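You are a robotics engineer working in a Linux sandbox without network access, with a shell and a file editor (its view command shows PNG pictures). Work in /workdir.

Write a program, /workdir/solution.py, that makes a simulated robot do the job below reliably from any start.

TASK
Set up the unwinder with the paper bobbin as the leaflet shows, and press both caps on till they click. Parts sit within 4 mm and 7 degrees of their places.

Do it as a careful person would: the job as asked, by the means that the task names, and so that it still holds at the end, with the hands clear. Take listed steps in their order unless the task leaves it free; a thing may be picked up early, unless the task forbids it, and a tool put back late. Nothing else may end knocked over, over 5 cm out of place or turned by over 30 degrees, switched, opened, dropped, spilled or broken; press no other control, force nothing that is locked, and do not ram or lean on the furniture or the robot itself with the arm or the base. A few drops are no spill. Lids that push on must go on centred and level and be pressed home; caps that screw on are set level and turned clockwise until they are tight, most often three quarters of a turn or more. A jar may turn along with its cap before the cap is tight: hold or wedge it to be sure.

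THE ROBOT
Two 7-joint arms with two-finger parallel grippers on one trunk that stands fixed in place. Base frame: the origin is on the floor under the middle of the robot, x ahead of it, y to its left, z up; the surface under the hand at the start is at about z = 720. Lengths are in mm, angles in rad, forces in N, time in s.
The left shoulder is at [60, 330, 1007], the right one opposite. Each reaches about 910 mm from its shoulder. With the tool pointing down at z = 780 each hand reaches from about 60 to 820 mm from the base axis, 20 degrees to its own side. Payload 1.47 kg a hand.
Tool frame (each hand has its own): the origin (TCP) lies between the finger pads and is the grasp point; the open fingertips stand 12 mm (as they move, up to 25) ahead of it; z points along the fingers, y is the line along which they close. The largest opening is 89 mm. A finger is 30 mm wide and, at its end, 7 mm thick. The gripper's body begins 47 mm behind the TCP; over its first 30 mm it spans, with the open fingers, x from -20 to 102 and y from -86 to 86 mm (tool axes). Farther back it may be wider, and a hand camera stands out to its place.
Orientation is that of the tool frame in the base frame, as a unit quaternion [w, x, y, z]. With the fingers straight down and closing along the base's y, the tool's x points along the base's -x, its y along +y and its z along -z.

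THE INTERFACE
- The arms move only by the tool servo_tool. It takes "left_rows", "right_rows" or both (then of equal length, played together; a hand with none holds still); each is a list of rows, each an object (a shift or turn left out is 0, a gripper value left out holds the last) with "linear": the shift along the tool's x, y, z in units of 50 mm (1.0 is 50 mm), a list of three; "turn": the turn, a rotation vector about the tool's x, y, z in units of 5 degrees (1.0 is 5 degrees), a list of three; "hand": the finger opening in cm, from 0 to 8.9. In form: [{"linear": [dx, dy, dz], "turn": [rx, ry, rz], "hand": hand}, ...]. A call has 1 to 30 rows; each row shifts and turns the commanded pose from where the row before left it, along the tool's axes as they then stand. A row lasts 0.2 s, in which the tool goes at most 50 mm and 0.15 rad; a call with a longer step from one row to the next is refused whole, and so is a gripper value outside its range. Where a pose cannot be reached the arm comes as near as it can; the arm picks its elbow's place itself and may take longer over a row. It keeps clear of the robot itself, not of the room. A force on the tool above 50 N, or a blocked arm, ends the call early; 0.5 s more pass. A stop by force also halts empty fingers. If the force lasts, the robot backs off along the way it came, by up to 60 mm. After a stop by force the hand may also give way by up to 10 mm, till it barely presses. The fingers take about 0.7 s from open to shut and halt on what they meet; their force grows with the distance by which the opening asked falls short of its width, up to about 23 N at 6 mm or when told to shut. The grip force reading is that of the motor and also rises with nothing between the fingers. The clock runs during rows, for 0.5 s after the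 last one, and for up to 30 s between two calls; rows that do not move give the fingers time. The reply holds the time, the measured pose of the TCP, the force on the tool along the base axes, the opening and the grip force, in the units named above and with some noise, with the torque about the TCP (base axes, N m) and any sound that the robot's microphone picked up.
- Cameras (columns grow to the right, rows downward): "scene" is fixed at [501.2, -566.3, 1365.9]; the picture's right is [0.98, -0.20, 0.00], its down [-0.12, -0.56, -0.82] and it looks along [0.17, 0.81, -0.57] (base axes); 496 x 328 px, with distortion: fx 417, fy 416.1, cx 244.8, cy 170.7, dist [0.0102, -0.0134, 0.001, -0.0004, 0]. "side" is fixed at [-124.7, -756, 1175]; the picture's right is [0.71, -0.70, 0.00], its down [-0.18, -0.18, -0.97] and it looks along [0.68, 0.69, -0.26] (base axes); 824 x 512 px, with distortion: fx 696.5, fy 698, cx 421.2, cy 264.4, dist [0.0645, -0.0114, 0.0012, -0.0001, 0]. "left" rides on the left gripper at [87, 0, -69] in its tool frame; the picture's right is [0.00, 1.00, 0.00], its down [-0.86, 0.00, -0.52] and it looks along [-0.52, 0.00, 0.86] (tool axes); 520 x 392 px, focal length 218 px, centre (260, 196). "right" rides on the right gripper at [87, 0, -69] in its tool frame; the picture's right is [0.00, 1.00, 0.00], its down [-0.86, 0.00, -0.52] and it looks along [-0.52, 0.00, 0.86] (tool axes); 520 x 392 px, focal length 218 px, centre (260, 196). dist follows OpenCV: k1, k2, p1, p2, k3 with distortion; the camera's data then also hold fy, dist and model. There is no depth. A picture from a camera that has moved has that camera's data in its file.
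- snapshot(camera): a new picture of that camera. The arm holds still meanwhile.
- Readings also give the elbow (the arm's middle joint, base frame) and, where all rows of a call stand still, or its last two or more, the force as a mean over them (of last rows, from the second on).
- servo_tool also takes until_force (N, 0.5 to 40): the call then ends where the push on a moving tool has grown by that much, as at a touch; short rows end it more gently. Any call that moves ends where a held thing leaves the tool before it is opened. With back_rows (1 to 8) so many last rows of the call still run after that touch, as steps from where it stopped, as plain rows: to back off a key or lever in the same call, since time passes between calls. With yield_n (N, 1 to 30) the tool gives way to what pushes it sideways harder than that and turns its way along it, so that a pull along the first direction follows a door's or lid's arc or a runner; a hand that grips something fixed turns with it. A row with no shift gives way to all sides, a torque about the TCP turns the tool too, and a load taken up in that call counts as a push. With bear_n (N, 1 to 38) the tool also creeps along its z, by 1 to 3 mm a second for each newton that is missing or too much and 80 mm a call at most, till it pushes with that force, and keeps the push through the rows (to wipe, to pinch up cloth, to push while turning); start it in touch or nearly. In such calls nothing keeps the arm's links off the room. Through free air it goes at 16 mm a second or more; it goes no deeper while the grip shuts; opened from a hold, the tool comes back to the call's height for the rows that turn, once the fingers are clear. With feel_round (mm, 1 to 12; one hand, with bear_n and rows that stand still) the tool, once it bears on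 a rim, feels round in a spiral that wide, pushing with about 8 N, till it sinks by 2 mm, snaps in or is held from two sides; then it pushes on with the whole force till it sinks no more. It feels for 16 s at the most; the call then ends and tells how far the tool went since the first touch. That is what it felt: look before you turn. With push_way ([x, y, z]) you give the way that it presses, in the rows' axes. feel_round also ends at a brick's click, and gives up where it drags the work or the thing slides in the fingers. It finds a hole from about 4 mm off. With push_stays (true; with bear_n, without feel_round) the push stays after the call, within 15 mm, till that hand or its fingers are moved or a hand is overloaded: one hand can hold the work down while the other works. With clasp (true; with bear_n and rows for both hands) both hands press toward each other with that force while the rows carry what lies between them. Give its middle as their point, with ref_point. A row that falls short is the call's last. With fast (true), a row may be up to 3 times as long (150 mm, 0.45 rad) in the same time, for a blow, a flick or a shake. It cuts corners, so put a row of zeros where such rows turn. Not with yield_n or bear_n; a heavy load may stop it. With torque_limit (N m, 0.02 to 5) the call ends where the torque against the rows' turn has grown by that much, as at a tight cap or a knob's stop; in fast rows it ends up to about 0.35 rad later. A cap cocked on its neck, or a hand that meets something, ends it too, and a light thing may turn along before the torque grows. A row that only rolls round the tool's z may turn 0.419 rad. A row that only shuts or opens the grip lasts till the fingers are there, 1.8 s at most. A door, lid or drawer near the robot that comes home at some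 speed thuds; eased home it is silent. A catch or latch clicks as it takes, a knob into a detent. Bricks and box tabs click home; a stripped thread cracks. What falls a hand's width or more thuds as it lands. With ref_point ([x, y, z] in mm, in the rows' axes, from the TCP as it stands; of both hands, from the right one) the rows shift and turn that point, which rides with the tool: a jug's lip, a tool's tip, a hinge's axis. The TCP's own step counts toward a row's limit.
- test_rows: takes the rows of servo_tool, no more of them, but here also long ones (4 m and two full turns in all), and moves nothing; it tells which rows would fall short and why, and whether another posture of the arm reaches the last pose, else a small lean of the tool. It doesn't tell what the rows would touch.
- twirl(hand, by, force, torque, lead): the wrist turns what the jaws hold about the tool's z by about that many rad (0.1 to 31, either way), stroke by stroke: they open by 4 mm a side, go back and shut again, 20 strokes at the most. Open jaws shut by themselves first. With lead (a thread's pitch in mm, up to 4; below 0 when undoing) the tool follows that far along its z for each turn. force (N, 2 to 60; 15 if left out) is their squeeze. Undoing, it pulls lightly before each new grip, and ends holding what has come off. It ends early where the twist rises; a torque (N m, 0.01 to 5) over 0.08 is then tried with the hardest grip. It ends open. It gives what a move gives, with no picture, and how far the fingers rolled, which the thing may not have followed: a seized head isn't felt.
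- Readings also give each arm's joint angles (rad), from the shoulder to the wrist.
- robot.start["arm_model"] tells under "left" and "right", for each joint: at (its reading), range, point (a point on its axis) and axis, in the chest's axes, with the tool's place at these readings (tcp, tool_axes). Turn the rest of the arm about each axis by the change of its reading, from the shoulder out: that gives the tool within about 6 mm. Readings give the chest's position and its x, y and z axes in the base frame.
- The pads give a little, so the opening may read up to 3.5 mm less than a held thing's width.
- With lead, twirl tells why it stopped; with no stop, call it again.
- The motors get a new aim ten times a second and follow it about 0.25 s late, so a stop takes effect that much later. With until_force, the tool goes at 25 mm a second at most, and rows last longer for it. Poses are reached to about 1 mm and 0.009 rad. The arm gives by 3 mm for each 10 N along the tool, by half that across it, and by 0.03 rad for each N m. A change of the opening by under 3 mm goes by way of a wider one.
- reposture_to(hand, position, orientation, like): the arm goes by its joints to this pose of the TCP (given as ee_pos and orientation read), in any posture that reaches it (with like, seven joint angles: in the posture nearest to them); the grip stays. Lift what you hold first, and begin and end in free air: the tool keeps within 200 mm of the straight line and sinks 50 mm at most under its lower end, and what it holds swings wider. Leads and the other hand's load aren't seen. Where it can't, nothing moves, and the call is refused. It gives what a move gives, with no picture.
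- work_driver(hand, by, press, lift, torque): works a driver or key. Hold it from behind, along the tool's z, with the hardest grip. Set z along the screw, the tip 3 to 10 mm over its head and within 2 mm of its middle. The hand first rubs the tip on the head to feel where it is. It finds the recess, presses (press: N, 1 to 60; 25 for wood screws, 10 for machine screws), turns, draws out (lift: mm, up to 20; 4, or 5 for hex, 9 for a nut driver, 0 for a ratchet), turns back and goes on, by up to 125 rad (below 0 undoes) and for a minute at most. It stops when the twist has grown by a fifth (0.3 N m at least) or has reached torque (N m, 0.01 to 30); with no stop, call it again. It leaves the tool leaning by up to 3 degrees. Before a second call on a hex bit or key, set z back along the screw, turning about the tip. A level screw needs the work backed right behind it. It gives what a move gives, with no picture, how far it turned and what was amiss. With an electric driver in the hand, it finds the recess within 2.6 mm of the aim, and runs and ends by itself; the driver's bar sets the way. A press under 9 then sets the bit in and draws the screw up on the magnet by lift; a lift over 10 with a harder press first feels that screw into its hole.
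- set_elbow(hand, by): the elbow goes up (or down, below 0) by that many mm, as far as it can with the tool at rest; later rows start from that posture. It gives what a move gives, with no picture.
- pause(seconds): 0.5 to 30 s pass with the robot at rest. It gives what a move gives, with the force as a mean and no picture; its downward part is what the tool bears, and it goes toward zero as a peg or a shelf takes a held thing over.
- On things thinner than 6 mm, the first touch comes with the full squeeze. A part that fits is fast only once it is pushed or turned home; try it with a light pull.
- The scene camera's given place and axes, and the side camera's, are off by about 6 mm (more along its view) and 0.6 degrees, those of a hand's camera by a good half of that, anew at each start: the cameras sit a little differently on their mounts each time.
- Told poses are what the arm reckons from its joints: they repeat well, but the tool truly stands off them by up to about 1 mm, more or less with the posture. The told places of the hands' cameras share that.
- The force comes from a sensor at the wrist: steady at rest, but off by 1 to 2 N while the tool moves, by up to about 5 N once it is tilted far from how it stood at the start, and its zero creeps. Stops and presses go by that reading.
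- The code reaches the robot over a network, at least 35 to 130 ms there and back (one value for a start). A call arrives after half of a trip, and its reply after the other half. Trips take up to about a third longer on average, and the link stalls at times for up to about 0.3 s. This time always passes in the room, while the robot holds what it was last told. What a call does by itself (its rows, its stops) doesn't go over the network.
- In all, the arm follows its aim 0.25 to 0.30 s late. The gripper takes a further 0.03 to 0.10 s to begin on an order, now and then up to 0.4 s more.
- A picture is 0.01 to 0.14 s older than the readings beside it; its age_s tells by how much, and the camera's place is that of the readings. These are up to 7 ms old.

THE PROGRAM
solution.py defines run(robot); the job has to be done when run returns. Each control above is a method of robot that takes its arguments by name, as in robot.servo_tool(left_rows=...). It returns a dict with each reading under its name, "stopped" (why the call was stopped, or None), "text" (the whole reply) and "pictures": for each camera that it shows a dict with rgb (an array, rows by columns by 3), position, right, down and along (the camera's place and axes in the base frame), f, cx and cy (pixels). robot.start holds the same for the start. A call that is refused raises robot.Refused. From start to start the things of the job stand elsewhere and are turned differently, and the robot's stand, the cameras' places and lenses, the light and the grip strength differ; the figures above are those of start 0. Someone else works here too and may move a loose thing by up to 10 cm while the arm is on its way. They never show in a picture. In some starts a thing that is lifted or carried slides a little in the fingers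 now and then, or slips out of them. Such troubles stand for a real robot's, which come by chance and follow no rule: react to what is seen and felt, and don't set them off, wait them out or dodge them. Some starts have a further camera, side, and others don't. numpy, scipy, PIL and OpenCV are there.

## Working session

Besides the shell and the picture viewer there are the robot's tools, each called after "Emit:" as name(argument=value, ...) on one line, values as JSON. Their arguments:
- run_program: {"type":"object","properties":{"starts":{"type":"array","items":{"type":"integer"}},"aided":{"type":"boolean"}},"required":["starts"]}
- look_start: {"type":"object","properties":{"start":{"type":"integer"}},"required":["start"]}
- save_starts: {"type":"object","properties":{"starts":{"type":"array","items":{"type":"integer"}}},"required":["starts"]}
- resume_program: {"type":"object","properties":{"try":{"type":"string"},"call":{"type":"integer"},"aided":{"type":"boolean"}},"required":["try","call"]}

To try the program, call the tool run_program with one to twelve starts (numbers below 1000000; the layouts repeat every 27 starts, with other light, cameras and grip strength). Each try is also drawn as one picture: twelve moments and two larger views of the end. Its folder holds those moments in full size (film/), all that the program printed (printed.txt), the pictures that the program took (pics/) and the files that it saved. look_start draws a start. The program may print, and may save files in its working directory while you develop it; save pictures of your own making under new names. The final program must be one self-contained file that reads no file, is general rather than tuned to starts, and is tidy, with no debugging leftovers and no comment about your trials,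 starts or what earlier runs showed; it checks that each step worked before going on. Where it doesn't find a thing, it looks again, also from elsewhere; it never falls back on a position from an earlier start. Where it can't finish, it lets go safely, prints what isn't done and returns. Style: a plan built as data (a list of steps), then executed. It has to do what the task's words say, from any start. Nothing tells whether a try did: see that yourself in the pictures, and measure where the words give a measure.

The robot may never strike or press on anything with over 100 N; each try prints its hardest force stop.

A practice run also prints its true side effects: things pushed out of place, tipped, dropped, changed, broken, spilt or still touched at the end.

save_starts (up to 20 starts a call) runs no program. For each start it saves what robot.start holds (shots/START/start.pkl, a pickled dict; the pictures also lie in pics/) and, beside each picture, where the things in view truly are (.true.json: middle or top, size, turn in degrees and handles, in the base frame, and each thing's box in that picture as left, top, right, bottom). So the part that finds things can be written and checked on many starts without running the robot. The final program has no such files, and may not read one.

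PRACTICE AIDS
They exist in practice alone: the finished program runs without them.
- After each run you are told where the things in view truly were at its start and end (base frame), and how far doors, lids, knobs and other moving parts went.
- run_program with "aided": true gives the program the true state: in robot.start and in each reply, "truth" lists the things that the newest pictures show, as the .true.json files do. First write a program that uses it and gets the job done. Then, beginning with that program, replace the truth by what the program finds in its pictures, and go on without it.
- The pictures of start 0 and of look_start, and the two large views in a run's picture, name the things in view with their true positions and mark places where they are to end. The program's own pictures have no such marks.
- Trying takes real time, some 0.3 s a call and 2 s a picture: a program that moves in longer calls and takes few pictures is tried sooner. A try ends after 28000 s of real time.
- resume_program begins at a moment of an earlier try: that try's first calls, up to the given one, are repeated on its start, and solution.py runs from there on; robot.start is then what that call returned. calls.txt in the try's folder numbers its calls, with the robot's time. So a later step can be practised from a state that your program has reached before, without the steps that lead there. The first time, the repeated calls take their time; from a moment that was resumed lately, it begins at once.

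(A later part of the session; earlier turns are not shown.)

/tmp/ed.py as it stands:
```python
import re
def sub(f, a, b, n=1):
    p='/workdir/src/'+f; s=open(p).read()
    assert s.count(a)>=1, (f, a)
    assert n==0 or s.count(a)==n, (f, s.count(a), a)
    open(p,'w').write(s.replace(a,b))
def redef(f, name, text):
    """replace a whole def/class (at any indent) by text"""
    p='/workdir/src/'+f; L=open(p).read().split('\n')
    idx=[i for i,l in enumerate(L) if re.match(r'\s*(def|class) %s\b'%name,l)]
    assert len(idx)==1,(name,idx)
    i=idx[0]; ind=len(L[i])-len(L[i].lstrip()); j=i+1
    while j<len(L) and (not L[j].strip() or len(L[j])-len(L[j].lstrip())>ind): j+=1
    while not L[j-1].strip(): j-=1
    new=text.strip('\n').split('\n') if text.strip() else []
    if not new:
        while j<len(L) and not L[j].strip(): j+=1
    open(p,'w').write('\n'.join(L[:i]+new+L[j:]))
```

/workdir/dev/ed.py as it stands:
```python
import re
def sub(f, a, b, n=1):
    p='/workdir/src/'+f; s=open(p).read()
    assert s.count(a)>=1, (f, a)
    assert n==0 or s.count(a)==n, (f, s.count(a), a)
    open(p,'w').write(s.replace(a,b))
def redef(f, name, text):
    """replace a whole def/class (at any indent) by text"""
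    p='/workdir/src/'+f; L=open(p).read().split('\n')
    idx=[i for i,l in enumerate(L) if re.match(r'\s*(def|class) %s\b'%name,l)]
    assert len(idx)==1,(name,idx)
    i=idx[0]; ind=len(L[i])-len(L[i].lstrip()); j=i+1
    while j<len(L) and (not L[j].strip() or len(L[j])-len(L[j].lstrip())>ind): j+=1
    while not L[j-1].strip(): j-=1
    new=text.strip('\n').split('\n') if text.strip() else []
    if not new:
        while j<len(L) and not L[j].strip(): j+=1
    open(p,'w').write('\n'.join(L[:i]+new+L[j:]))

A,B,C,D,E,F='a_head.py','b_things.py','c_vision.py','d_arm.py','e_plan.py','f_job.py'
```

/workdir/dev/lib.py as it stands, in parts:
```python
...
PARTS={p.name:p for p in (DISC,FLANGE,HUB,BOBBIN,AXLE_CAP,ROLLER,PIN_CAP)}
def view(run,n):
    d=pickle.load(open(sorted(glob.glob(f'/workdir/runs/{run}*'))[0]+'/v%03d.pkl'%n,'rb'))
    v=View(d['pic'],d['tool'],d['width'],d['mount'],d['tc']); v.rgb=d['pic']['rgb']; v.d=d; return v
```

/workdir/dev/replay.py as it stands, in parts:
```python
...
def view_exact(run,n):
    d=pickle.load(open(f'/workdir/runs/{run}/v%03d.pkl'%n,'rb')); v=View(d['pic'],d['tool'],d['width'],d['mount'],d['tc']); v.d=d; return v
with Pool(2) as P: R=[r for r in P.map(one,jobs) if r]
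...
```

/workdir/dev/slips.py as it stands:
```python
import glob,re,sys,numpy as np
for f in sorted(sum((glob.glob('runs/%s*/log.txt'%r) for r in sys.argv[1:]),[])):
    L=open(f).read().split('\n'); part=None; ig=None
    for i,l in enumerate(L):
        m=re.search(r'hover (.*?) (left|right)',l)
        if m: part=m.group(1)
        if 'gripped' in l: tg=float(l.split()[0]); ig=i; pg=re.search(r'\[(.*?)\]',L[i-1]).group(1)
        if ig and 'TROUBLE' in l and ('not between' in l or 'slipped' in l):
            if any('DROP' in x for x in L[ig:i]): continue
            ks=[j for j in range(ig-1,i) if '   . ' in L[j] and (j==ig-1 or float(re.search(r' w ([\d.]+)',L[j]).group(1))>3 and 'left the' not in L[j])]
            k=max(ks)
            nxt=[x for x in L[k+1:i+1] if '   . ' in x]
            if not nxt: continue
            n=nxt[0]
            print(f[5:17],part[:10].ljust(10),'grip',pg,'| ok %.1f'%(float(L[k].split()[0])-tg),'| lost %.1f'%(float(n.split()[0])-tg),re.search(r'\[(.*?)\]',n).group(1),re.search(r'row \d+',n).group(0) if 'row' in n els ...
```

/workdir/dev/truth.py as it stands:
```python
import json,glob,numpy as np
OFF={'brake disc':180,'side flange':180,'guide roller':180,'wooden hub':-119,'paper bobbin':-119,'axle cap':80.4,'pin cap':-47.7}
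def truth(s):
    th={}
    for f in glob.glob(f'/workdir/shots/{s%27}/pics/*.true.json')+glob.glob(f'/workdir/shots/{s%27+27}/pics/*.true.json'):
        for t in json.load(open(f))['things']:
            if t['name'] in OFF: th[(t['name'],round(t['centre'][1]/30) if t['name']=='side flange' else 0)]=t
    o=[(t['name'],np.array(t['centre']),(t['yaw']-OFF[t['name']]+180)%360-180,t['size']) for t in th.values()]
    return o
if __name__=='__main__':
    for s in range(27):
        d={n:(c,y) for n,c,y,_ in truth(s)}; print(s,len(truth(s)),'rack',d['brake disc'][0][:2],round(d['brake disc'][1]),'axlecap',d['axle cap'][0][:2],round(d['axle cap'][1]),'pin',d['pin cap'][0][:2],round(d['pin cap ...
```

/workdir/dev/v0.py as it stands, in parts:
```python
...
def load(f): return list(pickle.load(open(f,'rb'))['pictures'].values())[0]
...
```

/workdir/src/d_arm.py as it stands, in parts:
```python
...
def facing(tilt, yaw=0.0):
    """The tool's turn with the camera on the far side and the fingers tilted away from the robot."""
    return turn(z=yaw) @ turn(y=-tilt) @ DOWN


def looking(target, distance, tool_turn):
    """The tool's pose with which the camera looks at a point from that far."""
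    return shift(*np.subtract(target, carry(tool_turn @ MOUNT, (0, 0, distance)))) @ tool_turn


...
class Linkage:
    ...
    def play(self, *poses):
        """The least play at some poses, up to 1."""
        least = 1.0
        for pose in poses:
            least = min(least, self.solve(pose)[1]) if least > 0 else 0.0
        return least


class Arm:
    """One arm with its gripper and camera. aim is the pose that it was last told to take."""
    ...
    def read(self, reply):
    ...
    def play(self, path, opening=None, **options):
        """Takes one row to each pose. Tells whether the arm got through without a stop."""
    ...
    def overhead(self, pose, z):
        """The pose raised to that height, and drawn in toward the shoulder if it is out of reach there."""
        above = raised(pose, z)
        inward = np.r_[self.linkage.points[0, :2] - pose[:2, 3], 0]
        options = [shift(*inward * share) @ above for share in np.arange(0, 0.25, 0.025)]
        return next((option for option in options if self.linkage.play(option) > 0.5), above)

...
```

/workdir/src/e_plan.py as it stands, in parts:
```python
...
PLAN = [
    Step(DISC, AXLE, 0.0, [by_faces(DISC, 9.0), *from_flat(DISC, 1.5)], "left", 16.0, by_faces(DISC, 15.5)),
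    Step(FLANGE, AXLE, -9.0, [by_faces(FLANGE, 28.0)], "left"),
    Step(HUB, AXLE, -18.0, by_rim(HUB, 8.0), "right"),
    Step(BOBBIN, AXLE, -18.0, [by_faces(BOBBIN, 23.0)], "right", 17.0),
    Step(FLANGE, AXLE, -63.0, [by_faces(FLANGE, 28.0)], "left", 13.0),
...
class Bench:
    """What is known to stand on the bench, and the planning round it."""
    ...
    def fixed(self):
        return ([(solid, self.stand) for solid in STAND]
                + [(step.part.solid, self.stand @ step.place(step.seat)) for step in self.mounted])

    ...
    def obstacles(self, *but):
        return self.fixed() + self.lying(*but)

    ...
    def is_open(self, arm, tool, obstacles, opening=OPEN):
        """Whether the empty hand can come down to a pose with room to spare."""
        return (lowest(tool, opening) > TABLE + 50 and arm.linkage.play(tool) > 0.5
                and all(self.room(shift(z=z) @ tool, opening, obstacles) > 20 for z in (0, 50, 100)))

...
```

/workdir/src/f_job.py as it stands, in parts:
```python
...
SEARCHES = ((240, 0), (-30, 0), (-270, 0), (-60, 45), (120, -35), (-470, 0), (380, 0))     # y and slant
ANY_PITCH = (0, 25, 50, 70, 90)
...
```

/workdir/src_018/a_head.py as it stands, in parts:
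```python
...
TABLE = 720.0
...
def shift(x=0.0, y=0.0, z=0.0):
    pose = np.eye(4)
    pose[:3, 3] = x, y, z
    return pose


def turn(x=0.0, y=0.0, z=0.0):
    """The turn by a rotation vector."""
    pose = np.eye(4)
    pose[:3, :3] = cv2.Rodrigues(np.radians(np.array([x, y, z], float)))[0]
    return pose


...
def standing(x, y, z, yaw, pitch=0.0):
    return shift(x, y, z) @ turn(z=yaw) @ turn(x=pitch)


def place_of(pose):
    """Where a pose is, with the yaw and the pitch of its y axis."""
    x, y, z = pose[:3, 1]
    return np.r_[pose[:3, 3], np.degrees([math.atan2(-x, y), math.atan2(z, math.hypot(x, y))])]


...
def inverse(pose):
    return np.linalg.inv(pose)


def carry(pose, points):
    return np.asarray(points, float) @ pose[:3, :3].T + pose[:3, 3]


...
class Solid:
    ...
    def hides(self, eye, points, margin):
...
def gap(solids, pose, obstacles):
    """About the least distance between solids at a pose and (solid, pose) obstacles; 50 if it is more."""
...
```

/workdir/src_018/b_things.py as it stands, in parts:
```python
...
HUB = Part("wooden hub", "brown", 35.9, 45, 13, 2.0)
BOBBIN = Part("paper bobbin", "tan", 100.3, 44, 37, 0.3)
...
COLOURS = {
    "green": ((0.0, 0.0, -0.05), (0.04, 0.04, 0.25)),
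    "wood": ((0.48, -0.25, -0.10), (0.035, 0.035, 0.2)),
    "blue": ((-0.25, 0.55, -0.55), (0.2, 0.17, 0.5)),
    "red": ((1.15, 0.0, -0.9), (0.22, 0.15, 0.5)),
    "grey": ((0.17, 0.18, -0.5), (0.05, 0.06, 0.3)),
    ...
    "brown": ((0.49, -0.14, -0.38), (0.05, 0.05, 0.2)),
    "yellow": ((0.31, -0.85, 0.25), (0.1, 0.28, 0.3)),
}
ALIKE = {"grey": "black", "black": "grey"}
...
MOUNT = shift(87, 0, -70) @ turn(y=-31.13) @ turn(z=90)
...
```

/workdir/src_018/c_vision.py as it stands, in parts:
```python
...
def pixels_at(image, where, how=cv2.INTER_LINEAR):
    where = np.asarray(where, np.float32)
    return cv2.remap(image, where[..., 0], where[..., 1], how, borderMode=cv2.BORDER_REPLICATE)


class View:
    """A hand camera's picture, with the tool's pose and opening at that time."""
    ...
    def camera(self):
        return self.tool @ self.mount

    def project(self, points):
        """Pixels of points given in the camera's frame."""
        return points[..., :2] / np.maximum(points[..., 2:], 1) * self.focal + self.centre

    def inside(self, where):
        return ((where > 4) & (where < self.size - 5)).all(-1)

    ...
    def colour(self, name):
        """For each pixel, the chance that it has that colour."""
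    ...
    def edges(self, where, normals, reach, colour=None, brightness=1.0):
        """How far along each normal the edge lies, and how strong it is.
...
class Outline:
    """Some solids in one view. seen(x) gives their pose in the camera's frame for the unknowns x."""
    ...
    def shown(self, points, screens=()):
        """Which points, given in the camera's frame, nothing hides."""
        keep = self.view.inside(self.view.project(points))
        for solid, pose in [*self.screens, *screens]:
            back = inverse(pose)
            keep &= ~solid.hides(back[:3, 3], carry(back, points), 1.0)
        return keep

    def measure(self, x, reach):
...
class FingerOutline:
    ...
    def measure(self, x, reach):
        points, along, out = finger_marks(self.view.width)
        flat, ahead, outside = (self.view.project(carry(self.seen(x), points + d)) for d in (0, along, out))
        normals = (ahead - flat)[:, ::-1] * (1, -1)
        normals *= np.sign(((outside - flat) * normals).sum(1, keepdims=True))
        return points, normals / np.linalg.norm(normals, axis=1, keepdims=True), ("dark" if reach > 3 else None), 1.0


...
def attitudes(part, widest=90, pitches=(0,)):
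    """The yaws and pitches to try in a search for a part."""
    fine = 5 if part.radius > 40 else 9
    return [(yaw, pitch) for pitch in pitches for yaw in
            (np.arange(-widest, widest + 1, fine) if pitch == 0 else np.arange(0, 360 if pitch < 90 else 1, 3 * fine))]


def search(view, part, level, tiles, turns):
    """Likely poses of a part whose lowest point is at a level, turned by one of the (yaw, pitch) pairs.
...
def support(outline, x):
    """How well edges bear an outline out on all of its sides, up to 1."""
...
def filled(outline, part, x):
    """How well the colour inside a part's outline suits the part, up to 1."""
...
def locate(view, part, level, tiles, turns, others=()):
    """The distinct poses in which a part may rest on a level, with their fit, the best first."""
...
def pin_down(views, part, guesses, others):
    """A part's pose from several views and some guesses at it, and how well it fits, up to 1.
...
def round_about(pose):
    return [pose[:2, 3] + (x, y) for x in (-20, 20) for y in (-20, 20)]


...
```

```bash
cd /workdir && for s in 200 202 206 211; do echo == $s; W=150 dev/lg 020_start$s | grep -E "stand left|TROUBLE|examine|spots|down" | sed 's/true \[nan nan nan\]//' | head -12; done; W=250 dev/lg 020_start211 | awk '$1>538 && $1<600' | grep -v hollow; awk '$1>=524 && $1<=590' runs/020_start211/log.txt | grep view | tr '\n' ' '
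```

```text
== 200
  20.3 stand left [705.4 205.7 719.6  -0.1] [-2.6 -0.5  0.9] 0.93
  85.5 examine wooden hub 4 [686.9 -67.  745.7  17.4   0. ] 0.07  None 
 121.7 examine wooden hub 4 [616.9 -63.7 745.7   6.8   0. ] 0.35  None 
 367.5 TROUBLE it is not between the fingers
 412.1 examine side flange 4 [703.8 111.  779.8  -0.   -0. ] 0.87  None 
 429.5 spots -30 10 8
 456.3 down [ 0.6 -0.5  0.4] [-1.4 -0.5  0. ]
 483.3 examine side flange 4 [695.   55.6 779.7   0.1  -0. ] 0.85  None 
== 202
  22.5 stand left [704.9 106.2 720.3   0. ] [ 4.  -4.7  8.6] 0.93
 203.9 TROUBLE it slipped out of the fingers
 261.2 examine wooden hub 4 [497.8 174.4 737.9 -60.8   0. ] 0.78  None 
== 206
  21.0 stand left [706.  156.3 720.4  -0.1] [ 1.6  0.5 -8.1] 0.93
 398.6 TROUBLE it slipped out of the fingers
 446.0 examine guide roller 4 [666.3 392.9 740.1 156.1   0. ] 0.86  None 
 471.8 TROUBLE it is not between the fingers
 500.1 examine guide roller 4 [665.5 389.3 740.1 156.1   0. ] 0.89  None 
 565.2 spots -300 74 8
== 211
  20.4 stand left [706.3 205.9 721.4  -0.1] [ 2.8  0.8 -0.5] 0.91
 128.7 TROUBLE it is not between the fingers
 178.4 examine side flange 4 [705.5 108.9 780.2   0.1   0. ] 0.75  None 
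 524.4 TROUBLE it slipped out of the fingers
 584.5 examine pin cap 4 [ 692.4 -388.   730.5  173.8    0. ] 0.48  None [0.0, -0.01, -0.0, 0.02]
 606.4 TROUBLE the fingers met something on their way to it
 634.6 examine pin cap 4 [ 693.  -388.1  730.5  174.9   -0. ] 0.45  None [0.0, -0.02, -0.0, 0.03]
 656.2 TROUBLE the fingers met something on their way to it
 684.5 examine pin cap 4 [ 689.8 -421.5  730.5  172.6    0. ] 0.38  None [0.0, -0.01, 0.0, 0.09]
 726.5 examine pin cap 4 [ 693.2 -388.3  730.5   -6.    -0. ] 0.41  None [-0.0, 0.02, 0.0, -0.02]
 746.6 spots -300 74 8
 788.9 examine pin cap 4 [ 693.2 -387.9  730.5   -4.     0. ] 0.35  None [0.0, 0.02, 0.0, -0.01]
 538.2 seated pin cap [-0.  -1.4 -0. ] [-0. -0.  0.] 0.0
 543.2   cand pin cap (([901.8,  11.9, 734.5,   4.8,   0. ]), 0.05) (([ 910.7,  -22.8,  737.4, -142.7,   30.7]), 0.03)
 551.6   cand pin cap (([904.4,   9.2, 734.5,   1.7,   0. ]), 0.1) (([900.1, -19.8, 737.3,  19.6,  25.1]), 0.01)
 560.1   cand pin cap (([ 692. , -385.4,  737. ,  179.9,   27.6]), 0.35) (([ 690.2, -417.5,  734.5,  -97.8,    0. ]), 0.07)
 584.5 examine pin cap 4 [ 692.4 -388.   730.5  173.8    0. ] 0.48 true [nan nan nan] None [0.0, -0.01, -0.0, 0.02]
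 598.9 hover pin cap right [-0.   0.  83.8] 25 [ 691.9 -386.6  731.   175.     5.1] [-0.4  1.4  0.5] [5.1 0.1 1.1] 0.23 true [nan nan nan] (0, 0, 0)
 526.5    view 63  532.6    view 64  538.2    view 65  543.2    view 66  551.6    view 67  560.1    view 68  565.5    view 69  571.2    view 70  578.0    view 71  584.5    view 72 
```

```bash
cd /workdir && cat > dev/mos.py <<'E'
# mos.py run n n n ... : mosaic of views
import sys,glob,pickle
from PIL import Image
d=sorted(glob.glob('/workdir/runs/%s*'%sys.argv[1]))[0]; ns=list(map(int,sys.argv[2:]))
cols=3 if len(ns)>4 else 2
W=Image.new('RGB',(520*cols,392*((len(ns)+cols-1)//cols)))
for k,n in enumerate(ns): W.paste(Image.fromarray(pickle.load(open(d+'/v%03d.pkl'%n,'rb'))['pic']['rgb'][...,:3]),((k%cols)*520,(k//cols)*392))
W.save('/workdir/m1.png')
E
python3 dev/mos.py 020_start211 63 64 65 66 68 69
```

```text
(no output)
```

View /workdir/m1.png

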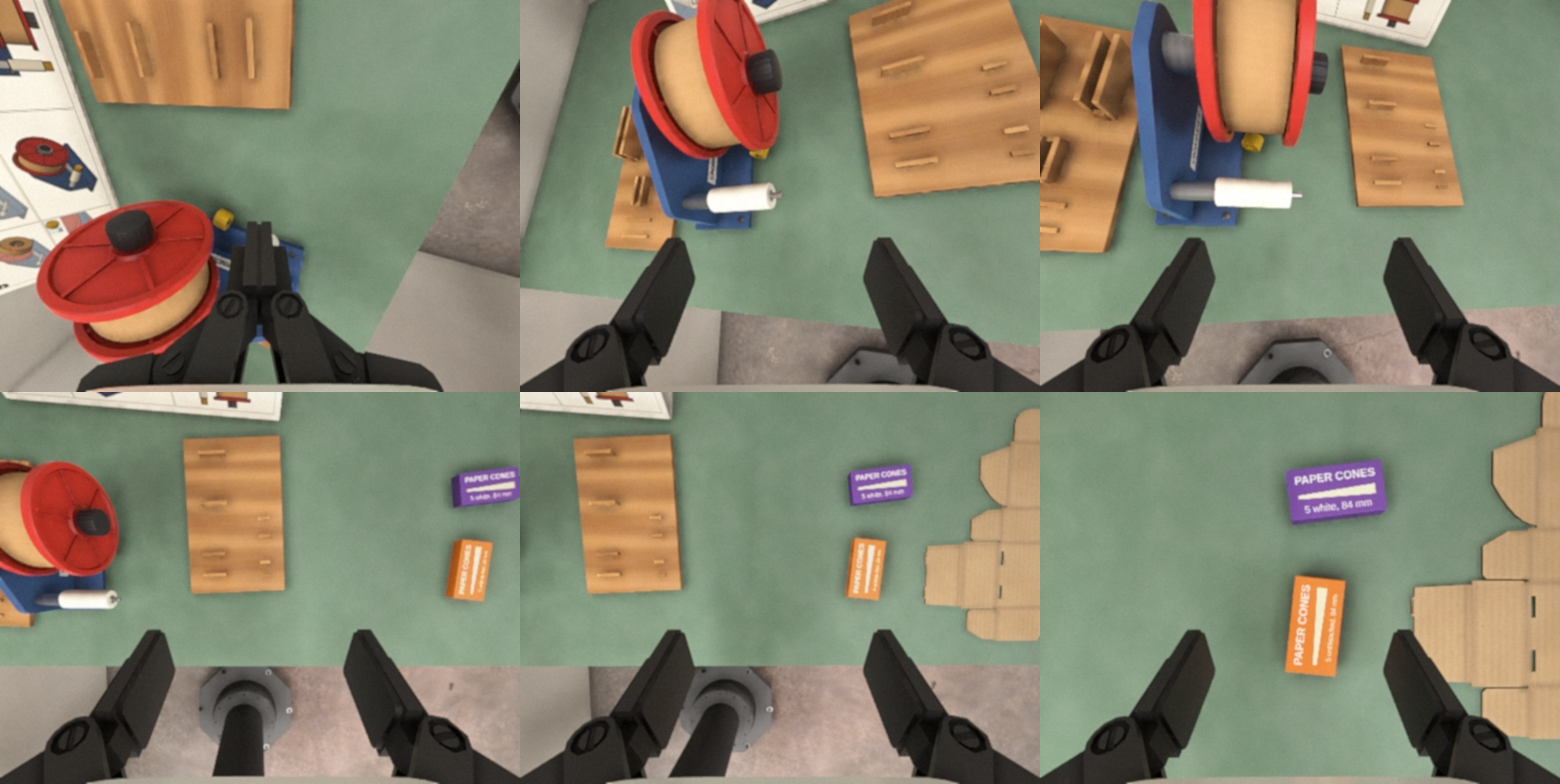

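```bash
cd /workdir && python3 - <<'E'
import glob,re,numpy as np,collections
S=collections.defaultdict(list)
for f in sorted(glob.glob('runs/01[5-8]*/log.txt')+glob.glob('runs/020*/log.txt')):
    seen=set(); hs=set()
    for l in open(f):
        t=float(l.split()[0]) if l.strip() and re.match(r'\s*[\d.]+ ',l) else 0
        m=re.search(r'cand (\w+ \w+) \(array\(\[.*?\]\), ([\d.]+)\)(?: \(array\(\[.*?\]\), ([\d.]+)\))?',l)
        if m and m.group(1) not in seen:
            seen.add(m.group(1)); S['survey '+m.group(1)].append((float(m.group(2)),f[5:17]))
            S['second '+m.group(1)].append((float(m.group(3) or 0),f[5:17]))
        m=re.search(r'hover (\w+ \w+) .*\] ([\d.]+) true',l)
        if m and m.group(1) not in hs: hs.add(m.group(1)); S['hover '+m.group(1)].append((float(m.group(2)),f[5:17]))
        m=re.search(r'examine (\w+ \w+) \d .*?\] ([\d.]+) true \[(.*?)\]',l)
        if m and 'nan' not in m.group(3):
            e=np.linalg.norm([float(x) for x in m.group(3).split()])
            S[('exam-true ' if e<6 else 'exam-false ')+m.group(1)].append((float(m.group(2)),f[5:17]))
for k in sorted(S):
    v=sorted(S[k]); q=[x[0] for x in v]
    print(k.ljust(26),len(v),np.percentile(q,[0,5,25,50,95,100]).round(2),v[-1][1] if 'false' in k or 'second' in k and 'flange' not in k else v[0][1])
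E
python3 - <<'E'
exec(open('/workdir/dev/lib.py').read())
v=view('020_start211',69)
t=v.tint-v.table_colour
for name,(x0,x1,y0,y1) in {'orange':(252,300,190,280),'purple':(252,342,75,122),'card':(385,510,205,290)}.items():
    p=t[y0:y1,x0:x1].reshape(-1,3); print(name,np.percentile(p,[5,25,50,75,95],axis=0).T)
    print({c:round(float(v.colour(c)[y0:y1,x0:x1].mean()),2) for c in COLOURS})
E
```

```text
exam-false axle cap        2 [0.   0.01 0.04 0.08 0.15 0.16] 017_start104
exam-false side flange     2 [0.07 0.07 0.08 0.08 0.1  0.1 ] 015_start3/l
exam-false wooden hub      4 [0.05 0.05 0.07 0.11 0.16 0.16] 017_start111
exam-true axle cap         11 [0.66 0.66 0.72 0.74 0.82 0.84] 016_start22/
exam-true brake disc       8 [0.48 0.5  0.55 0.57 0.64 0.65] 015_start13/
exam-true guide roller     7 [0.72 0.72 0.74 0.86 0.9  0.9 ] 018_start106
exam-true paper bobbin     7 [0.47 0.51 0.61 0.75 0.87 0.89] 018_start104
exam-true pin cap          16 [0.41 0.43 0.73 0.76 0.85 0.87] 016_start24/
exam-true side flange      32 [0.17 0.62 0.68 0.72 0.9  0.92] 018_start114
exam-true wooden hub       11 [0.3  0.32 0.38 0.44 0.76 0.84] 018_start118
hover axle cap             46 [0.   0.12 0.53 0.66 0.78 0.81] 015_start13/
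hover brake disc           54 [0.42 0.46 0.5  0.56 0.64 0.66] 017_start101
hover guide roller         45 [0.69 0.73 0.81 0.84 0.88 0.89] 018_start104
hover paper bobbin         49 [0.21 0.33 0.52 0.6  0.76 0.8 ] 015_start11/
hover pin cap              45 [0.36 0.41 0.57 0.63 0.75 0.79] 016_start23/
hover side flange          53 [0.44 0.48 0.54 0.58 0.71 0.73] 020_start204
hover wooden hub           51 [0.23 0.31 0.37 0.44 0.64 0.68] 015_start3/l
second axle cap            54 [0.02 0.03 0.05 0.07 0.15 0.22] 020_start207
second brake disc          54 [0.   0.   0.01 0.04 0.15 0.22] 018_start117
second guide roller        54 [0.01 0.04 0.16 0.2  0.37 0.4 ] 015_start2/l
second paper bobbin        54 [0.   0.   0.06 0.11 0.23 0.35] 017_start109
second pin cap             54 [0.   0.   0.   0.03 0.16 0.26] 017_start100
second side flange         54 [0.32 0.36 0.54 0.62 0.71 0.73] 016_start17/
second wooden hub          54 [0.   0.08 0.11 0.17 0.24 0.31] 017_start107
survey axle cap            54 [0.63 0.65 0.71 0.76 0.82 0.84] 015_start23/
survey brake disc          54 [0.48 0.62 0.67 0.71 0.77 0.79] 020_start203
survey guide roller        54 [0.49 0.65 0.79 0.84 0.9  0.91] 020_start202
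survey paper bobbin        54 [0.3  0.38 0.53 0.72 0.87 0.89] 015_start3/l
survey pin cap             54 [0.23 0.48 0.63 0.73 0.82 0.85] 016_start3/l
survey side flange         54 [0.39 0.49 0.6  0.68 0.79 0.81] 017_start109
survey wooden hub          54 [0.17 0.23 0.35 0.4  0.65 0.68] 020_start200
orange [[ 0.19  0.39  0.57  0.64  0.67]
 [-0.62 -0.54 -0.34 -0.08  0.03]
 [-0.07 -0.04  0.01  0.24  0.45]]
{'green': 0.0, 'wood': 0.14, 'blue': 0.0, 'red': 0.07, 'grey': 0.01, 'black': 0.02, 'white': 0.14, 'tan': 0.11, 'brown': 0.06, 'yellow': 0.43}
purple [[ 0.17  0.27  0.42  0.54  0.57]
 [ 0.08  0.35  0.6   0.79  0.83]
 [-0.57 -0.5  -0.33  0.12  0.45]]
{'green': 0.0, 'wood': 0.0, 'blue': 0.5, 'red': 0.04, 'grey': 0.08, 'black': 0.12, 'white': 0.16, 'tan': 0.0, 'brown': 0.0, 'yellow': 0.04}
card [[ 0.3   0.32  0.33  0.33  0.34]
 [-0.11 -0.11 -0.1  -0.09 -0.07]
 [-0.13  0.11  0.15  0.17  0.19]]
{'green': 0.0, 'wood': 0.01, 'blue': 0.01, 'red': 0.01, 'grey': 0.03, 'black': 0.05, 'white': 0.03, 'tan': 0.6, 'brown': 0.08, 'yellow': 0.21}
```

```bash
cd /workdir && cat > dev/col.py <<'E'
exec(open('/workdir/dev/lib.py').read())
import re,os
from multiprocessing import Pool
def one(f):
    run=f.split('/')[-2]; L=open(f).read().split('\n'); n=0; out=[]; hs=set()
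    for l in L:
        m=re.search(r'view (\d+)',l)
        if m: n=int(m.group(1))
        m=re.search(r'hover (\w+ \w+) \w+ \[.*?\] \S+ \[(.*?)\].*\] ([\d.]+) true',l)
        if m and m.group(1) not in hs and float(m.group(3))>0.2:
            hs.add(m.group(1)); part=PARTS[m.group(1)]; pose=standing(*map(float,m.group(2).split()))
            for k in (n-1,n):
                d=pickle.load(open(os.path.dirname(f)+'/v%03d.pkl'%k,'rb')); v=View(d['pic'],d['tool'],d['width'],d['mount'],d['tc'])
                o=Outline(v,[part.solid],part.colour,lambda x:inverse(v.camera)@pose)
                pts=carry(o.seen(0),part.filling); sh=o.shown(pts)
                if sh.sum()<20: continue
                t=pixels_at(v.tint,v.project(pts[sh])[None])[0]-v.table_colour
                out.append((part.name,run,k,t,support(o,0),filled(o,part,0),v.table_colour))
    return out
with Pool(2) as P: R=sum(P.map(one,sorted(glob.glob('/workdir/runs/01[5-8]*/log.txt')+glob.glob('/workdir/runs/020*/log.txt'))),[])
pickle.dump(R,open('/tmp/col.pkl','wb'))
for name,part in PARTS.items():
    r=[x for x in R if x[0]==name]; M=np.array([np.median(x[3],0) for x in r]); A=np.concatenate([x[3] for x in r])
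    print(name,len(r),COLOURS[part.colour],'\n   med',np.median(M,0),'between',M.std(0),'all',np.median(A,0),(np.percentile(A,84,0)-np.percentile(A,16,0))/2,'support',np.percentile([x[4] for x in r],[0,5,50]),'filled',np.percentile([x[5] for x in r],[0,5,50]))
for x in sorted([x for x in R if x[0]=='wooden hub'],key=lambda x:x[4]*x[5])[:8]: print(x[1],x[2],np.median(x[3],0),round(x[4],2),round(x[5],2),x[6])
for x in sorted([x for x in R if x[0]=='paper bobbin'],key=lambda x:x[4]*x[5])[:5]: print(x[1],x[2],np.median(x[3],0),round(x[4],2),round(x[5],2),x[6])
E
python3 dev/col.py
```

```text
brake disc 108 ((0.17, 0.18, -0.5), (0.05, 0.06, 0.3)) 
   med [ 0.18  0.17 -0.34] between [0.02 0.02 0.22] all [ 0.18  0.17 -0.35] [0.03 0.02 0.28] support [0.42 0.46 0.61] filled [0.81 1.   1.  ]
side flange 106 ((1.15, 0.0, -0.9), (0.22, 0.15, 0.5)) 
   med [ 1.18  0.01 -0.72] between [0.05 0.06 0.17] all [ 1.18  0.   -0.72] [0.09 0.07 0.24] support [0.44 0.49 0.68] filled [1. 1. 1.]
wooden hub 102 ((0.49, -0.14, -0.38), (0.05, 0.05, 0.2)) 
   med [ 0.51 -0.2  -0.57] between [0.01 0.02 0.11] all [ 0.51 -0.2  -0.58] [0.03 0.04 0.26] support [0.23 0.31 0.51] filled [0.69 1.   1.  ]
paper bobbin 98 ((0.39, -0.2, 0.15), (0.035, 0.04, 0.2)) 
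   med [ 0.4  -0.22  0.03] between [0.03 0.02 0.11] all [ 0.4  -0.22  0.02] [0.02 0.02 0.14] support [0.25 0.39 0.68] filled [0.59 0.92 1.  ]
axle cap 92 ((0.18, 0.18, -0.9), (0.07, 0.08, 0.45)) 
   med [ 0.21  0.15 -1.04] between [0.02 0.03 0.13] all [ 0.21  0.15 -1.03] [0.04 0.04 0.19] support [0.48 0.52 0.7 ] filled [1. 1. 1.]
guide roller 90 ((0.18, 0.12, 0.45), (0.05, 0.06, 0.22)) 
   med [0.19 0.1  0.47] between [0.03 0.03 0.12] all [0.19 0.09 0.45] [0.03 0.03 0.13] support [0.7  0.78 0.87] filled [1. 1. 1.]
pin cap 90 ((0.31, -0.85, 0.25), (0.1, 0.28, 0.3)) 
   med [ 0.39 -1.32  0.16] between [0.04 0.17 0.14] all [ 0.38 -1.3   0.14] [0.06 0.43 0.21] support [0.37 0.47 0.69] filled [1. 1. 1.]
015_start3 23 [ 0.5  -0.21 -0.61] 0.23 1.0 [-0.09 -0.17  5.07]
020_start204 23 [ 0.49 -0.21 -0.76] 0.29 1.0 [-0.13 -0.18  5.21]
020_start210 23 [ 0.5  -0.18 -0.68] 0.3 1.0 [-0.15 -0.16  4.88]
020_start209 23 [ 0.52 -0.2  -0.57] 0.3 1.0 [-0.17 -0.17  4.99]
015_start23 23 [ 0.53 -0.22 -0.52] 0.3 1.0 [-0.17 -0.14  4.97]
016_start19 23 [ 0.51 -0.19 -0.87] 0.31 1.0 [-0.15 -0.16  5.18]
020_start201 23 [ 0.55 -0.28 -0.33] 0.47 0.69 [-0.15 -0.17  4.86]
016_start3 23 [ 0.5  -0.2  -0.61] 0.33 1.0 [-0.09 -0.17  5.07]
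015_start11 41 [ 0.38 -0.21  0.08] 0.25 1.0 [-0.17 -0.13  5.14]
020_start210 28 [ 0.39 -0.2   0.09] 0.3 1.0 [-0.14 -0.14  4.92]
020_start205 28 [ 0.38 -0.2   0.11] 0.33 1.0 [-0.16 -0.15  5.06]
015_start3 27 [ 0.4  -0.23 -0.06] 0.34 1.0 [-0.1  -0.17  5.05]
016_start3 28 [ 0.4  -0.22  0.01] 0.36 1.0 [-0.09 -0.17  5.09]
```

```bash
cd /workdir && cat > dev/x2.py <<'E'
exec(open('/workdir/dev/lib.py').read())
import re
def hov(run,name):
    n=0
    for l in open(glob.glob(f'/workdir/runs/{run}')[0]+'/log.txt'):
        m=re.search(r'view (\d+)',l)
        if m: n=int(m.group(1))
        m=re.search(r'hover %s \w+ \[.*?\] \S+ \[(.*?)\].*\] ([\d.]+) true'%name,l)
        if m and float(m.group(2))>0.2: return n,standing(*map(float,m.group(1).split()))
tiles=[]
for run,part,k in (('015_start3',HUB,0),('020_start204',HUB,0),('020_start210',HUB,-1),('015_start11',BOBBIN,0),('020_start210',BOBBIN,0),('020_start200',HUB,None)):
    n,pose=hov(run,part.name)
    d=pickle.load(open(f'/workdir/runs/{run}/v%03d.pkl'%(10 if k is None else n+k),'rb')); v=View(d['pic'],d['tool'],d['width'],d['mount'],d['tc']); v.rgb=d['pic']['rgb']
    c=v.project(carry(inverse(v.camera),pose[:3,3])); r=(1.7*part.radius+10)*218/np.linalg.norm(pose[:3,3]-v.camera[:3,3]); sc=190/r
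    M=np.array([[sc,0,200-sc*c[0]],[0,sc,200-sc*c[1]]]); im=cv2.warpAffine(v.rgb,M,(400,400),flags=cv2.INTER_CUBIC)
    o=Outline(v,[part.solid],part.colour,lambda x:inverse(v.camera)@pose); p,nr,_,_=o.measure(0,2); fl=v.project(carry(o.seen(0),p)); miss,st=v.edges(fl,nr,2,None,0.7)
    for q,m,s in zip(fl,miss,st):
        a=s**2/(s**2+25)*np.exp(-0.5*(m/0.8)**2); cv2.circle(im,tuple((M@np.r_[q,1]).round().astype(int)),2,(0,255,0) if a>0.5 else (0,0,255) if s<5 else (255,0,255),-1)
    tiles.append(im)
Image.fromarray(np.vstack([np.hstack(tiles[:3]),np.hstack(tiles[3:])])).save('/workdir/m1.png')
E
python3 dev/x2.py
```

```text
(no output)
```

View /workdir/m1.png

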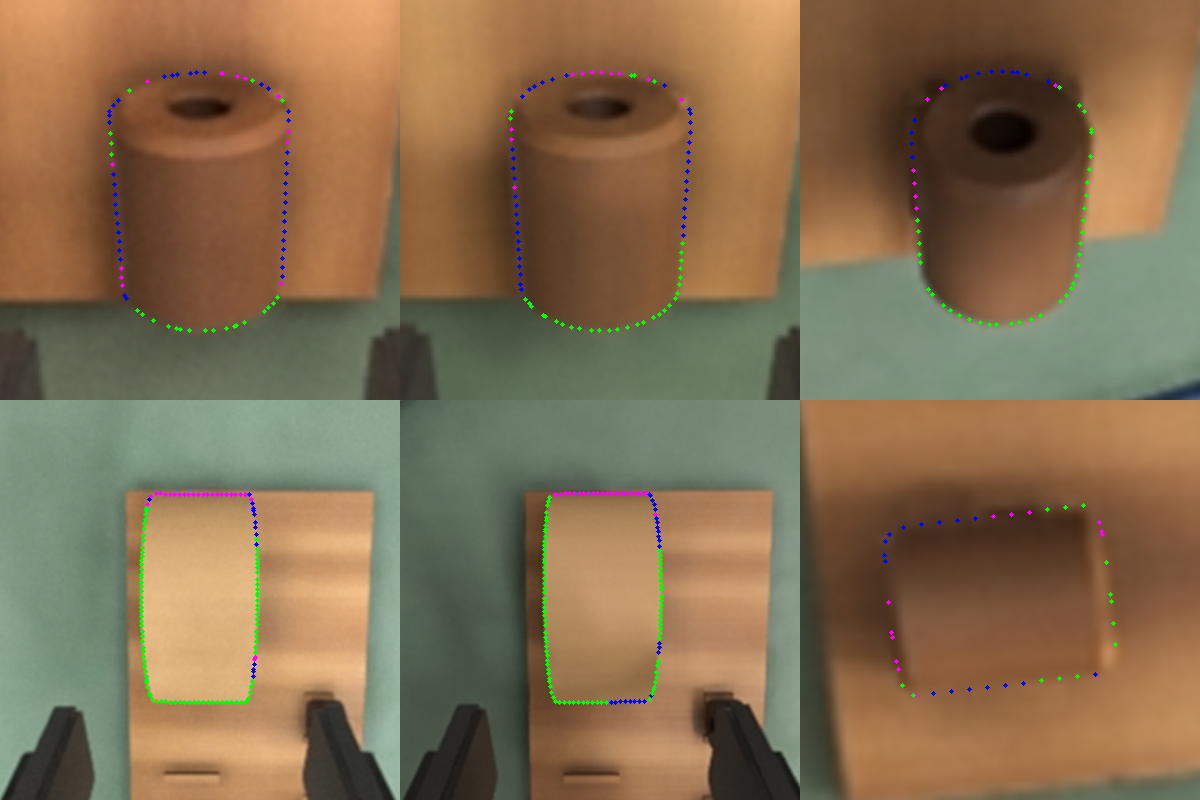

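```bash
cd /workdir && python3 - <<'EOF'
exec(open('/workdir/dev/ed.py').read())
sub(B,'''    "yellow": ((0.31, -0.85, 0.25), (0.1, 0.28, 0.3)),
''','''    "yellow": ((0.35, -1.15, 0.2), (0.08, 0.3, 0.3)),
    "orange": ((0.6, -0.5, 0.0), (0.07, 0.1, 0.22)),
    "purple": ((0.48, 0.7, -0.45), (0.1, 0.15, 0.25)),
''')
EOF
awk '$1>=186 && $1<=283' runs/020_start203/log.txt | grep -E "view|examine" | cut -c1-60 | tr '\n' ' '; cat > dev/x3.py <<'E'
exec(open('/workdir/dev/lib.py').read())
from multiprocessing import Pool
def one(a):
    part=PARTS[a]; out=[]
    for run,far,near,sy in (('020_start211',68,(69,70,71,72),205.7),):
        vs=[view(run,n) for n in near]
        for v in (view(run,far),vs[0]):
            tiles=[(705+x,y) for x in range(-175,245,40) for y in range(-620,-200,40)]
            for pose,q in locate(v,part,TABLE+4,tiles,attitudes(part,90,ANY_PITCH))[:3]:
                if q<0.12: continue
                g=[x for w in vs for x in search(w,part,TABLE+4,round_about(pose),attitudes(part,90,ANY_PITCH))[:3]]
                s,qq=pin_down(vs,part,[pose,*g],[]); out.append((place_of(s).round().tolist(),round(q,2),round(qq,2)))
    return a,out
with Pool(2) as P:
    for r in P.imap(one,list(PARTS)): print(*r)
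E
python3 dev/x3.py; python3 dev/why.py 7,-17,-33,0,80,205.7 7,-17,-33,0,-100,205.7 2>&1 | tail -20; cat dev/why.py
```

```text
 186.3    view 27  199.6    view 28  204.3    view 29  209.4    view 30  215.2    view 31  215.2 examine side flange 4 [778.1 472.2 787.7  59.4   0. ]  228.6    view 32  235.7    view 33  243.7    view 34  250.2    view 35  250.2 examine side flange 4 [959.5 332.5 779.9  22.1  -0. ]  263.9    view 36  269.0    view 37  275.8    view 38  282.2    view 39  282.2 examine side flange 4 [929.7 310.4 787.7 -67.9   0. ] brake disc [([796.0, -419.0, 744.0, -87.0, 24.0], 0.16, 0.15), ([793.0, -412.0, 749.0, -85.0, 23.0], 0.14, 0.16), ([793.0, -412.0, 749.0, -85.0, 22.0], 0.25, 0.16)]
side flange []
wooden hub []
paper bobbin [([643.0, -525.0, 770.0, 2.0, 0.0], 0.16, 0.14), ([671.0, -528.0, 778.0, -87.0, 0.0], 0.14, 0.08), ([643.0, -527.0, 752.0, -177.0, 74.0], 0.15, 0.08)]
axle cap [([795.0, -442.0, 735.0, 93.0, -0.0], 0.17, 0.1), ([783.0, -399.0, 743.0, 163.0, -0.0], 0.17, 0.08)]
guide roller [([662.0, -396.0, 740.0, 83.0, 0.0], 0.25, 0.16), ([772.0, -422.0, 740.0, 7.0, -0.0], 0.14, 0.15), ([656.0, -395.0, 740.0, 82.0, 0.0], 0.22, 0.18)]
pin cap []
Traceback (most recent call last):
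  File "/workdir/dev/why.py", line 27, in <module>
    for a in sys.argv[1:]: why(*map(int,a.split(',')))
                           ~~~^^^^^^^^^^^^^^^^^^^^^^^^
ValueError: invalid literal for int() with base 10: '205.7'
# why.py step x y pitch yaw sy : what blocks the picks
exec(open('/workdir/dev/lib.py').read())
import types,collections,os
d=pickle.load(open('/workdir/shots/0/start.pkl','rb'))
def log_reply(*a): pass
R=types.SimpleNamespace(start=d); arms=[Arm(R,h) for h in('left','right')]
def why(k,x,y,pitch,yaw,sy):
    part=PLAN[k].part; b=Bench(shift(705,sy,720),sy+480); b.mounted=PLAN[:k]
    th=Loose(part,standing(705+x,sy+y,TABLE+part.height(pitch),yaw,pitch)); b.loose=[th]; obs=b.obstacles(th)
    C=collections.Counter(); near=[]
    for grip in (for_raising(part) if th.flat else for_moving(part)):
      for arm in arms:
        for end in th.ends:
          for tilt in grip.tilts:
            if not (end[2,1]<-0.7 if grip.for_flat else not th.flat): continue
            w=Way(arm,th,end@turn(*grip.skew)@turn(y=-tilt),grip); t=w.tool
            if not handy(t): C['handy']+=1; continue
            if not arm.linkage.spans(t): C['span']+=1; continue
            if lowest(t,w.opening)<=min(TRAY,th.bottom)+grip.floor: C['low']+=1; continue
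            r=[min(50,b.room(p,w.opening,obs)) for p in (t,t@shift(z=-35),t@shift(z=-70),shift(z=40)@t@shift(z=-70),shift(z=80)@t@shift(z=-70))]
            pl=arm.linkage.play(t,t@shift(z=-70)) if min(r)>-15 else -1
            parts=[gap([s],t,obs) for s in BODY]+[gap(fingers(w.opening),t,obs)]
            near.append((min(r),arm.side[0],bearing(t).round(),np.round(r),np.round(parts),round(pl,2)))
            C['room' if min(r)<3 else 'play' if pl==0 else 'lift' if b.pick_play(w)==0 else 'ok']+=1
    print(part.name,(x,y,pitch,yaw,sy),dict(C))
    for n in sorted(near,key=lambda n:-n[0])[:int(os.environ.get("N",3))]: print('    ',*n[1:])
for a in sys.argv[1:]: why(*map(int,a.split(',')))
```

```bash
cd /workdir && python3 dev/why.py 7,-17,-33,0,80,206 7,-17,-33,0,-100,56 7,-17,-33,0,90,156; cat > dev/cover.py <<'E'
exec(open('/workdir/dev/lib.py').read())
import types
d=pickle.load(open('/workdir/shots/0/start.pkl','rb'))
def log_reply(*a): pass
R=types.SimpleNamespace(start=d); arms=[Arm(R,h) for h in('left','right')]
v0=view('020_start211',68)
def cams(b,S):
    out=[]
    for x,y,slant,tilt,dist in S:
        arm=arms[0] if y>-50 and slant<30 else arms[1]
        pose=arm.overhead(looking(carry(b.stand,(x,y,0)),dist,turn(x=slant)@facing(tilt)),0)
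        print((x,y,slant,tilt,dist),arm.side,pose[:3,3].round(),round(arm.linkage.play(pose),2),b.is_open(arm,pose,b.obstacles()))
        out.append(pose@MOUNT)
    return out
def cover(k,sy,S):
    part=PLAN[k].part; b=Bench(shift(705,sy,720),sy+480); b.mounted=PLAN[:k]; arms[0].linkage.widest=b.wall-85
    C=cams(b,S)
    for x in range(180,-211,-15):
        row=''
        for y in range(470,-560,-10):
            pose=standing(705+x,sy+y,TABLE+part.radius,0)
            if gap([part.solid],pose,b.fixed())<0: row+='#'; continue
            n=0
            for c in C:
                px=v0.project(carry(inverse(c),pose[:3,3]))
                if v0.inside(px) and v0.free[int(px[1]),int(px[0])]>0 and np.linalg.norm(c[:3,3]-pose[:3,3])<480:
                    pts=carry(pose,part.filling)
                    n+=np.any([s.hides(carry(inverse(p),c[:3,3]),carry(inverse(p),pts),0) for s,p in b.obstacles()],axis=0).mean()<0.15
            row+='.' if n==0 else str(n)
        print('%4d'%x,row)
if __name__=='__main__':
    S=[(-80,y,s,28,360) for y,s in SEARCHES]+eval(sys.argv[3] if len(sys.argv)>3 else '[]')
    cover(int(sys.argv[1]),float(sys.argv[2]),S)
E
python3 dev/cover.py 7 205.7
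```

```text
pin cap (-17, -33, 0, 80, 206) {'room': 279, 'span': 267, 'handy': 118}
     r [ 66. -12.  80.] [-6. -3. 12.  1.  9.] [13. -6. 50. -4.] 1.0
     l [-60.  -5. -85.] [-6. -5. -4. -4. -1.] [-5. -6. 30. -5.] 1.0
     l [-63. -23. -70.] [-5. -7. -5. -5. -5.] [-5. -5.  9. -5.] 1.0
pin cap (-17, -33, 0, -100, 56) {'room': 340, 'span': 206, 'handy': 118}
     r [ 66. -12.  80.] [-6. -3. 12.  1.  9.] [13. -6. 50. -4.] 1.0
     l [-60.  -5. -85.] [-6. -5. -4. -4. -1.] [-5. -6. 30. -5.] 1.0
     l [-63. -23. -70.] [-5. -7. -5. -5. -5.] [-5. -5.  9. -5.] 1.0
pin cap (-17, -33, 0, 90, 156) {'room': 290, 'span': 256, 'handy': 118}
     r [ 65. -17.  75.] [-5. -2. 11.  2. 10.] [11. -5. 50. -4.] 1.0
     l [-58. -16. -75.] [-5. -5. -4. -4. -2.] [-4. -5. 25. -4.] 1.0
     r [67. -0. 90.] [-7. -2. 15. -1.  6.] [16. -7. 50. -6.] 1.0
(-80, 240, 0, 28, 360) left [601. 446. 977.] 1.0 True
(-80, -30, 0, 28, 360) left [601. 176. 977.] 1.0 True
(-80, -270, 0, 28, 360) right [601. -64. 977.] 1.0 True
(-80, -60, 45, 28, 360) right [601. -36. 902.] 1.0 True
(-80, 120, -35, 28, 360) left [601. 473. 930.] 1.0 False
(-80, -470, 0, 28, 360) right [ 601. -264.  977.] 1.0 True
(-80, 380, 0, 28, 360) left [601. 586. 977.] 0.75 False
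 180 1222222222222222222222222222444433333333333333222222333333332222222222223222222222222222222222222111111
 165 2222222222222222222222223344444444333333333344332233333333333332222222333332222222222222222222222221111
 150 2222222222222222222223333444444444433333333444433333333333333333322223333333222222222222222222222222111
 135 2222222222222222223333334444444444443333334444444433333333333333333333333333322222222222222222222222211
 120 2222222222222233333333344444444444444333333444455443333323333333333444433333332222222222222222222222221
 105 2222222222233333333333444444444444444433333334334544332222333333334444444433333222222222222222222222222
  90 2222222233333333333334444444444444444443333333233343322222333333344444444444333322222222222222222222222
  75 2222222233333333333344444444444444444444333333223333322222333333444444444444444332222222222222222222222
  60 22222222333333333333444444444444444444443#########11222222233333444444444444444432222222222222222222222
  45 22222222333333333334444444444444444444443#########11222222223334444444444444444433222222222222222222222
  30 22222222333333333334444444444444444444443#########.1122222223334444444444444444433222222222222222222222
  15 22222222333333333344444444444444444444443#########.1122222223344444444444444444443322222222222222222222
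   0 22222222333333333344444444444444444444443#########.1122222233344444444444444444443322222222222222222222
 -15 22222222333333333344444444444444444444443#########.1122222333344444444444444444443322222222222222222222
 -30 22222222333333333344444444444444444444444#########11222222333344444444444444444443322222222222222222222
 -45 22222222333333333344444444444444444444444#########12222222333344444444444444444443322222222222222222222
 -60 22222222333333333344444444444444444444444#########33333223333344444444444444444443322222222222222222222
 -75 22222223333333333344444444444444444444444#########33334433333344444444444444444443322222222222222222222
 -90 22222223333333333344444444444444444444444#########11122233333344444444444444444443322222222222222222222
-105 22222223333333333344444444444444444444444#########11122233333344444444444444444443322222222222222222222
-120 22222223333333333343344444444444444444444#########34444433333344444443334444444443322222222222222222222
-135 2222222333333333333334444444444444444455555555555555544433333344444443333444444443322222222222222222222
-150 2222211223333333222333443333444433334434434555555555544322223334433323333344333343222222211112222222222
-165 2222111223333333222333443333344333334434433555555555444222223334433322333333333343222222211111222222222
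-180 2221111222333332222233433333333333333334333355555555442222222333333322233322222222222222111111122222222
-195 2211111211222322222233433333322333333333333345555554432222222333333332223222222222222222111111112222222
-210 2111111111122222222224333333222233332232333334555554322222222232233332221222222211222221111111111222222
```

```bash
cd /workdir && python3 dev/slips.py 018; for s in 102 104 106 107 111 112 113 114 115 116 117 118; do W=130 dev/lg 018_start$s | grep -A4 -E "gripped 5[0-9.]+ 5[0-9]" | grep -E "gripped 5|TROUBLE|down|in hand" | cut -c1-75 | sed "s/^/$s /"; done
```

```text
018_start102 side flang grip 683.7 361.  835.8 | ok 3.6 | lost 7.2 683.1 364.  999.  row 7 
018_start107 side flang grip 777.7 357.6 835.3 | ok 2.0 | lost 3.7 777.4 357.8 880.4 END 
018_start111 side flang grip 733.6 280.3 836.  | ok 3.5 | lost 7.6 709.4 124.3 978.1 row 13 thud
018_start111 side flang grip 731.4 199.1 754.7 | ok 1.9 | lost 4.0 731.5 199.  800.  row 5 
018_start111 side flang grip 726.9 197.  755.  | ok 3.5 | lost 10.3 566.6 183.3 822.5 row 30 
018_start111 side flang grip 638.1 144.3 759.1 | ok 3.5 | lost 5.3 637.6 158.9 849.2 row 5 
018_start111 side flang grip 664.6 211.1 752.9 | ok 3.5 | lost 7.3 632.5 196.9 823.3 row 14 
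018_start111 side flang grip 625.7 -79.6 828.3 | ok 3.5 | lost 6.5 679.  -41.5 881.9 row 9 
018_start113 pin cap    grip  655.3 -207.5  758.  | ok 3.4 | lost 7.0 604.2 -50.6 802.9 row 12 
018_start117 side flang grip 691.2 -86.6 753.  | ok 3.4 | lost 10.2  607.1 -116.   809.2 row 27 
018_start117 side flang grip  741.1 -115.8  754.3 | ok 3.4 | lost 6.7  730.5 -217.3  927.1 row 13 
018_start117 side flang grip  668.3 -119.7  754.7 | ok 3.5 | lost 5.7  672.  -144.4  887.8 row 7 
104  214.7 gripped 53.3 54.43 [-0.1 -0.5 -0.4]
104  225.2 in hand [-0.6  0.   0.2] [0.  0.  0.7] 0.54 true [-1.  -1.2  0.1]
104  231.7 down [ 0.8 -0.5 -0. ] [0.1 0.3 0.8]
107  212.0 gripped 53.6 54.43 [0.2 0.4 0.1]
107  221.7 in hand [-1.1 -0.  -0.1] [-0.4 -0.   1.6] 0.69 true [-1.9  0.5 -0.6]
107  227.6 down [0.6 0.  0.5] [ 2.7 -0.3  0.4]
111  322.9 gripped 53.1 54.43 [ 0.  -0.3 -0.1]
111  328.2 TROUBLE it slipped out of the fingers
111  387.1 gripped 52.8 54.43 [ 0.4  0.4 -0.6]
111  398.7 TROUBLE it slipped out of the fingers
111  478.0 gripped 52.5 54.43 [ 0.4  0.  -0.7]
111  484.5 TROUBLE it slipped out of the fingers
111  563.2 gripped 52.5 54.43 [ 0.7 -0.2 -0.1]
111  571.8 TROUBLE it slipped out of the fingers
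111  717.4 gripped 53.1 54.43 [-0.2  0.1 -0.3]
111  729.8 in hand [0.5 0.  0.2] [ 1.1  0.  -0.4] 0.81 true [ 0.1  0.8 -0.2]
111  735.8 down [-0.4  0.1  0.1] [ 0.4  0.4 -0.1]
111  880.3 gripped 52.5 54.43 [ 0.1  0.5 -0.4]
111  890.1 in hand [1.5 0.  0.2] [-0.1  0.   0.5] 0.86 true [1.2 0.  0. ]
111  896.1 down [ 1.  -0.5 -0.7] [0.6 0.  0. ]
117  217.6 gripped 52.5 54.43 [ 0.4  0.1 -0.2]
117  229.0 TROUBLE it slipped out of the fingers
117  303.6 gripped 53.8 54.43 [-0.5 -0.  -0.4]
117  311.6 TROUBLE it slipped out of the fingers
117  387.0 gripped 52.8 54.43 [-0.2  0.2 -0.2]
117  393.9 TROUBLE it slipped out of the fingers
117  473.6 gripped 52.5 54.43 [-0.5  0.2 -0. ]
117  483.7 in hand [0.8 0.  0.4] [ 0.6 -0.  -1. ] 0.56 true [ 0.9  1.2 -0.2]
117  489.8 down [ 0.5 -0.7 -0.6] [-0.1  0.1  0.8]
```

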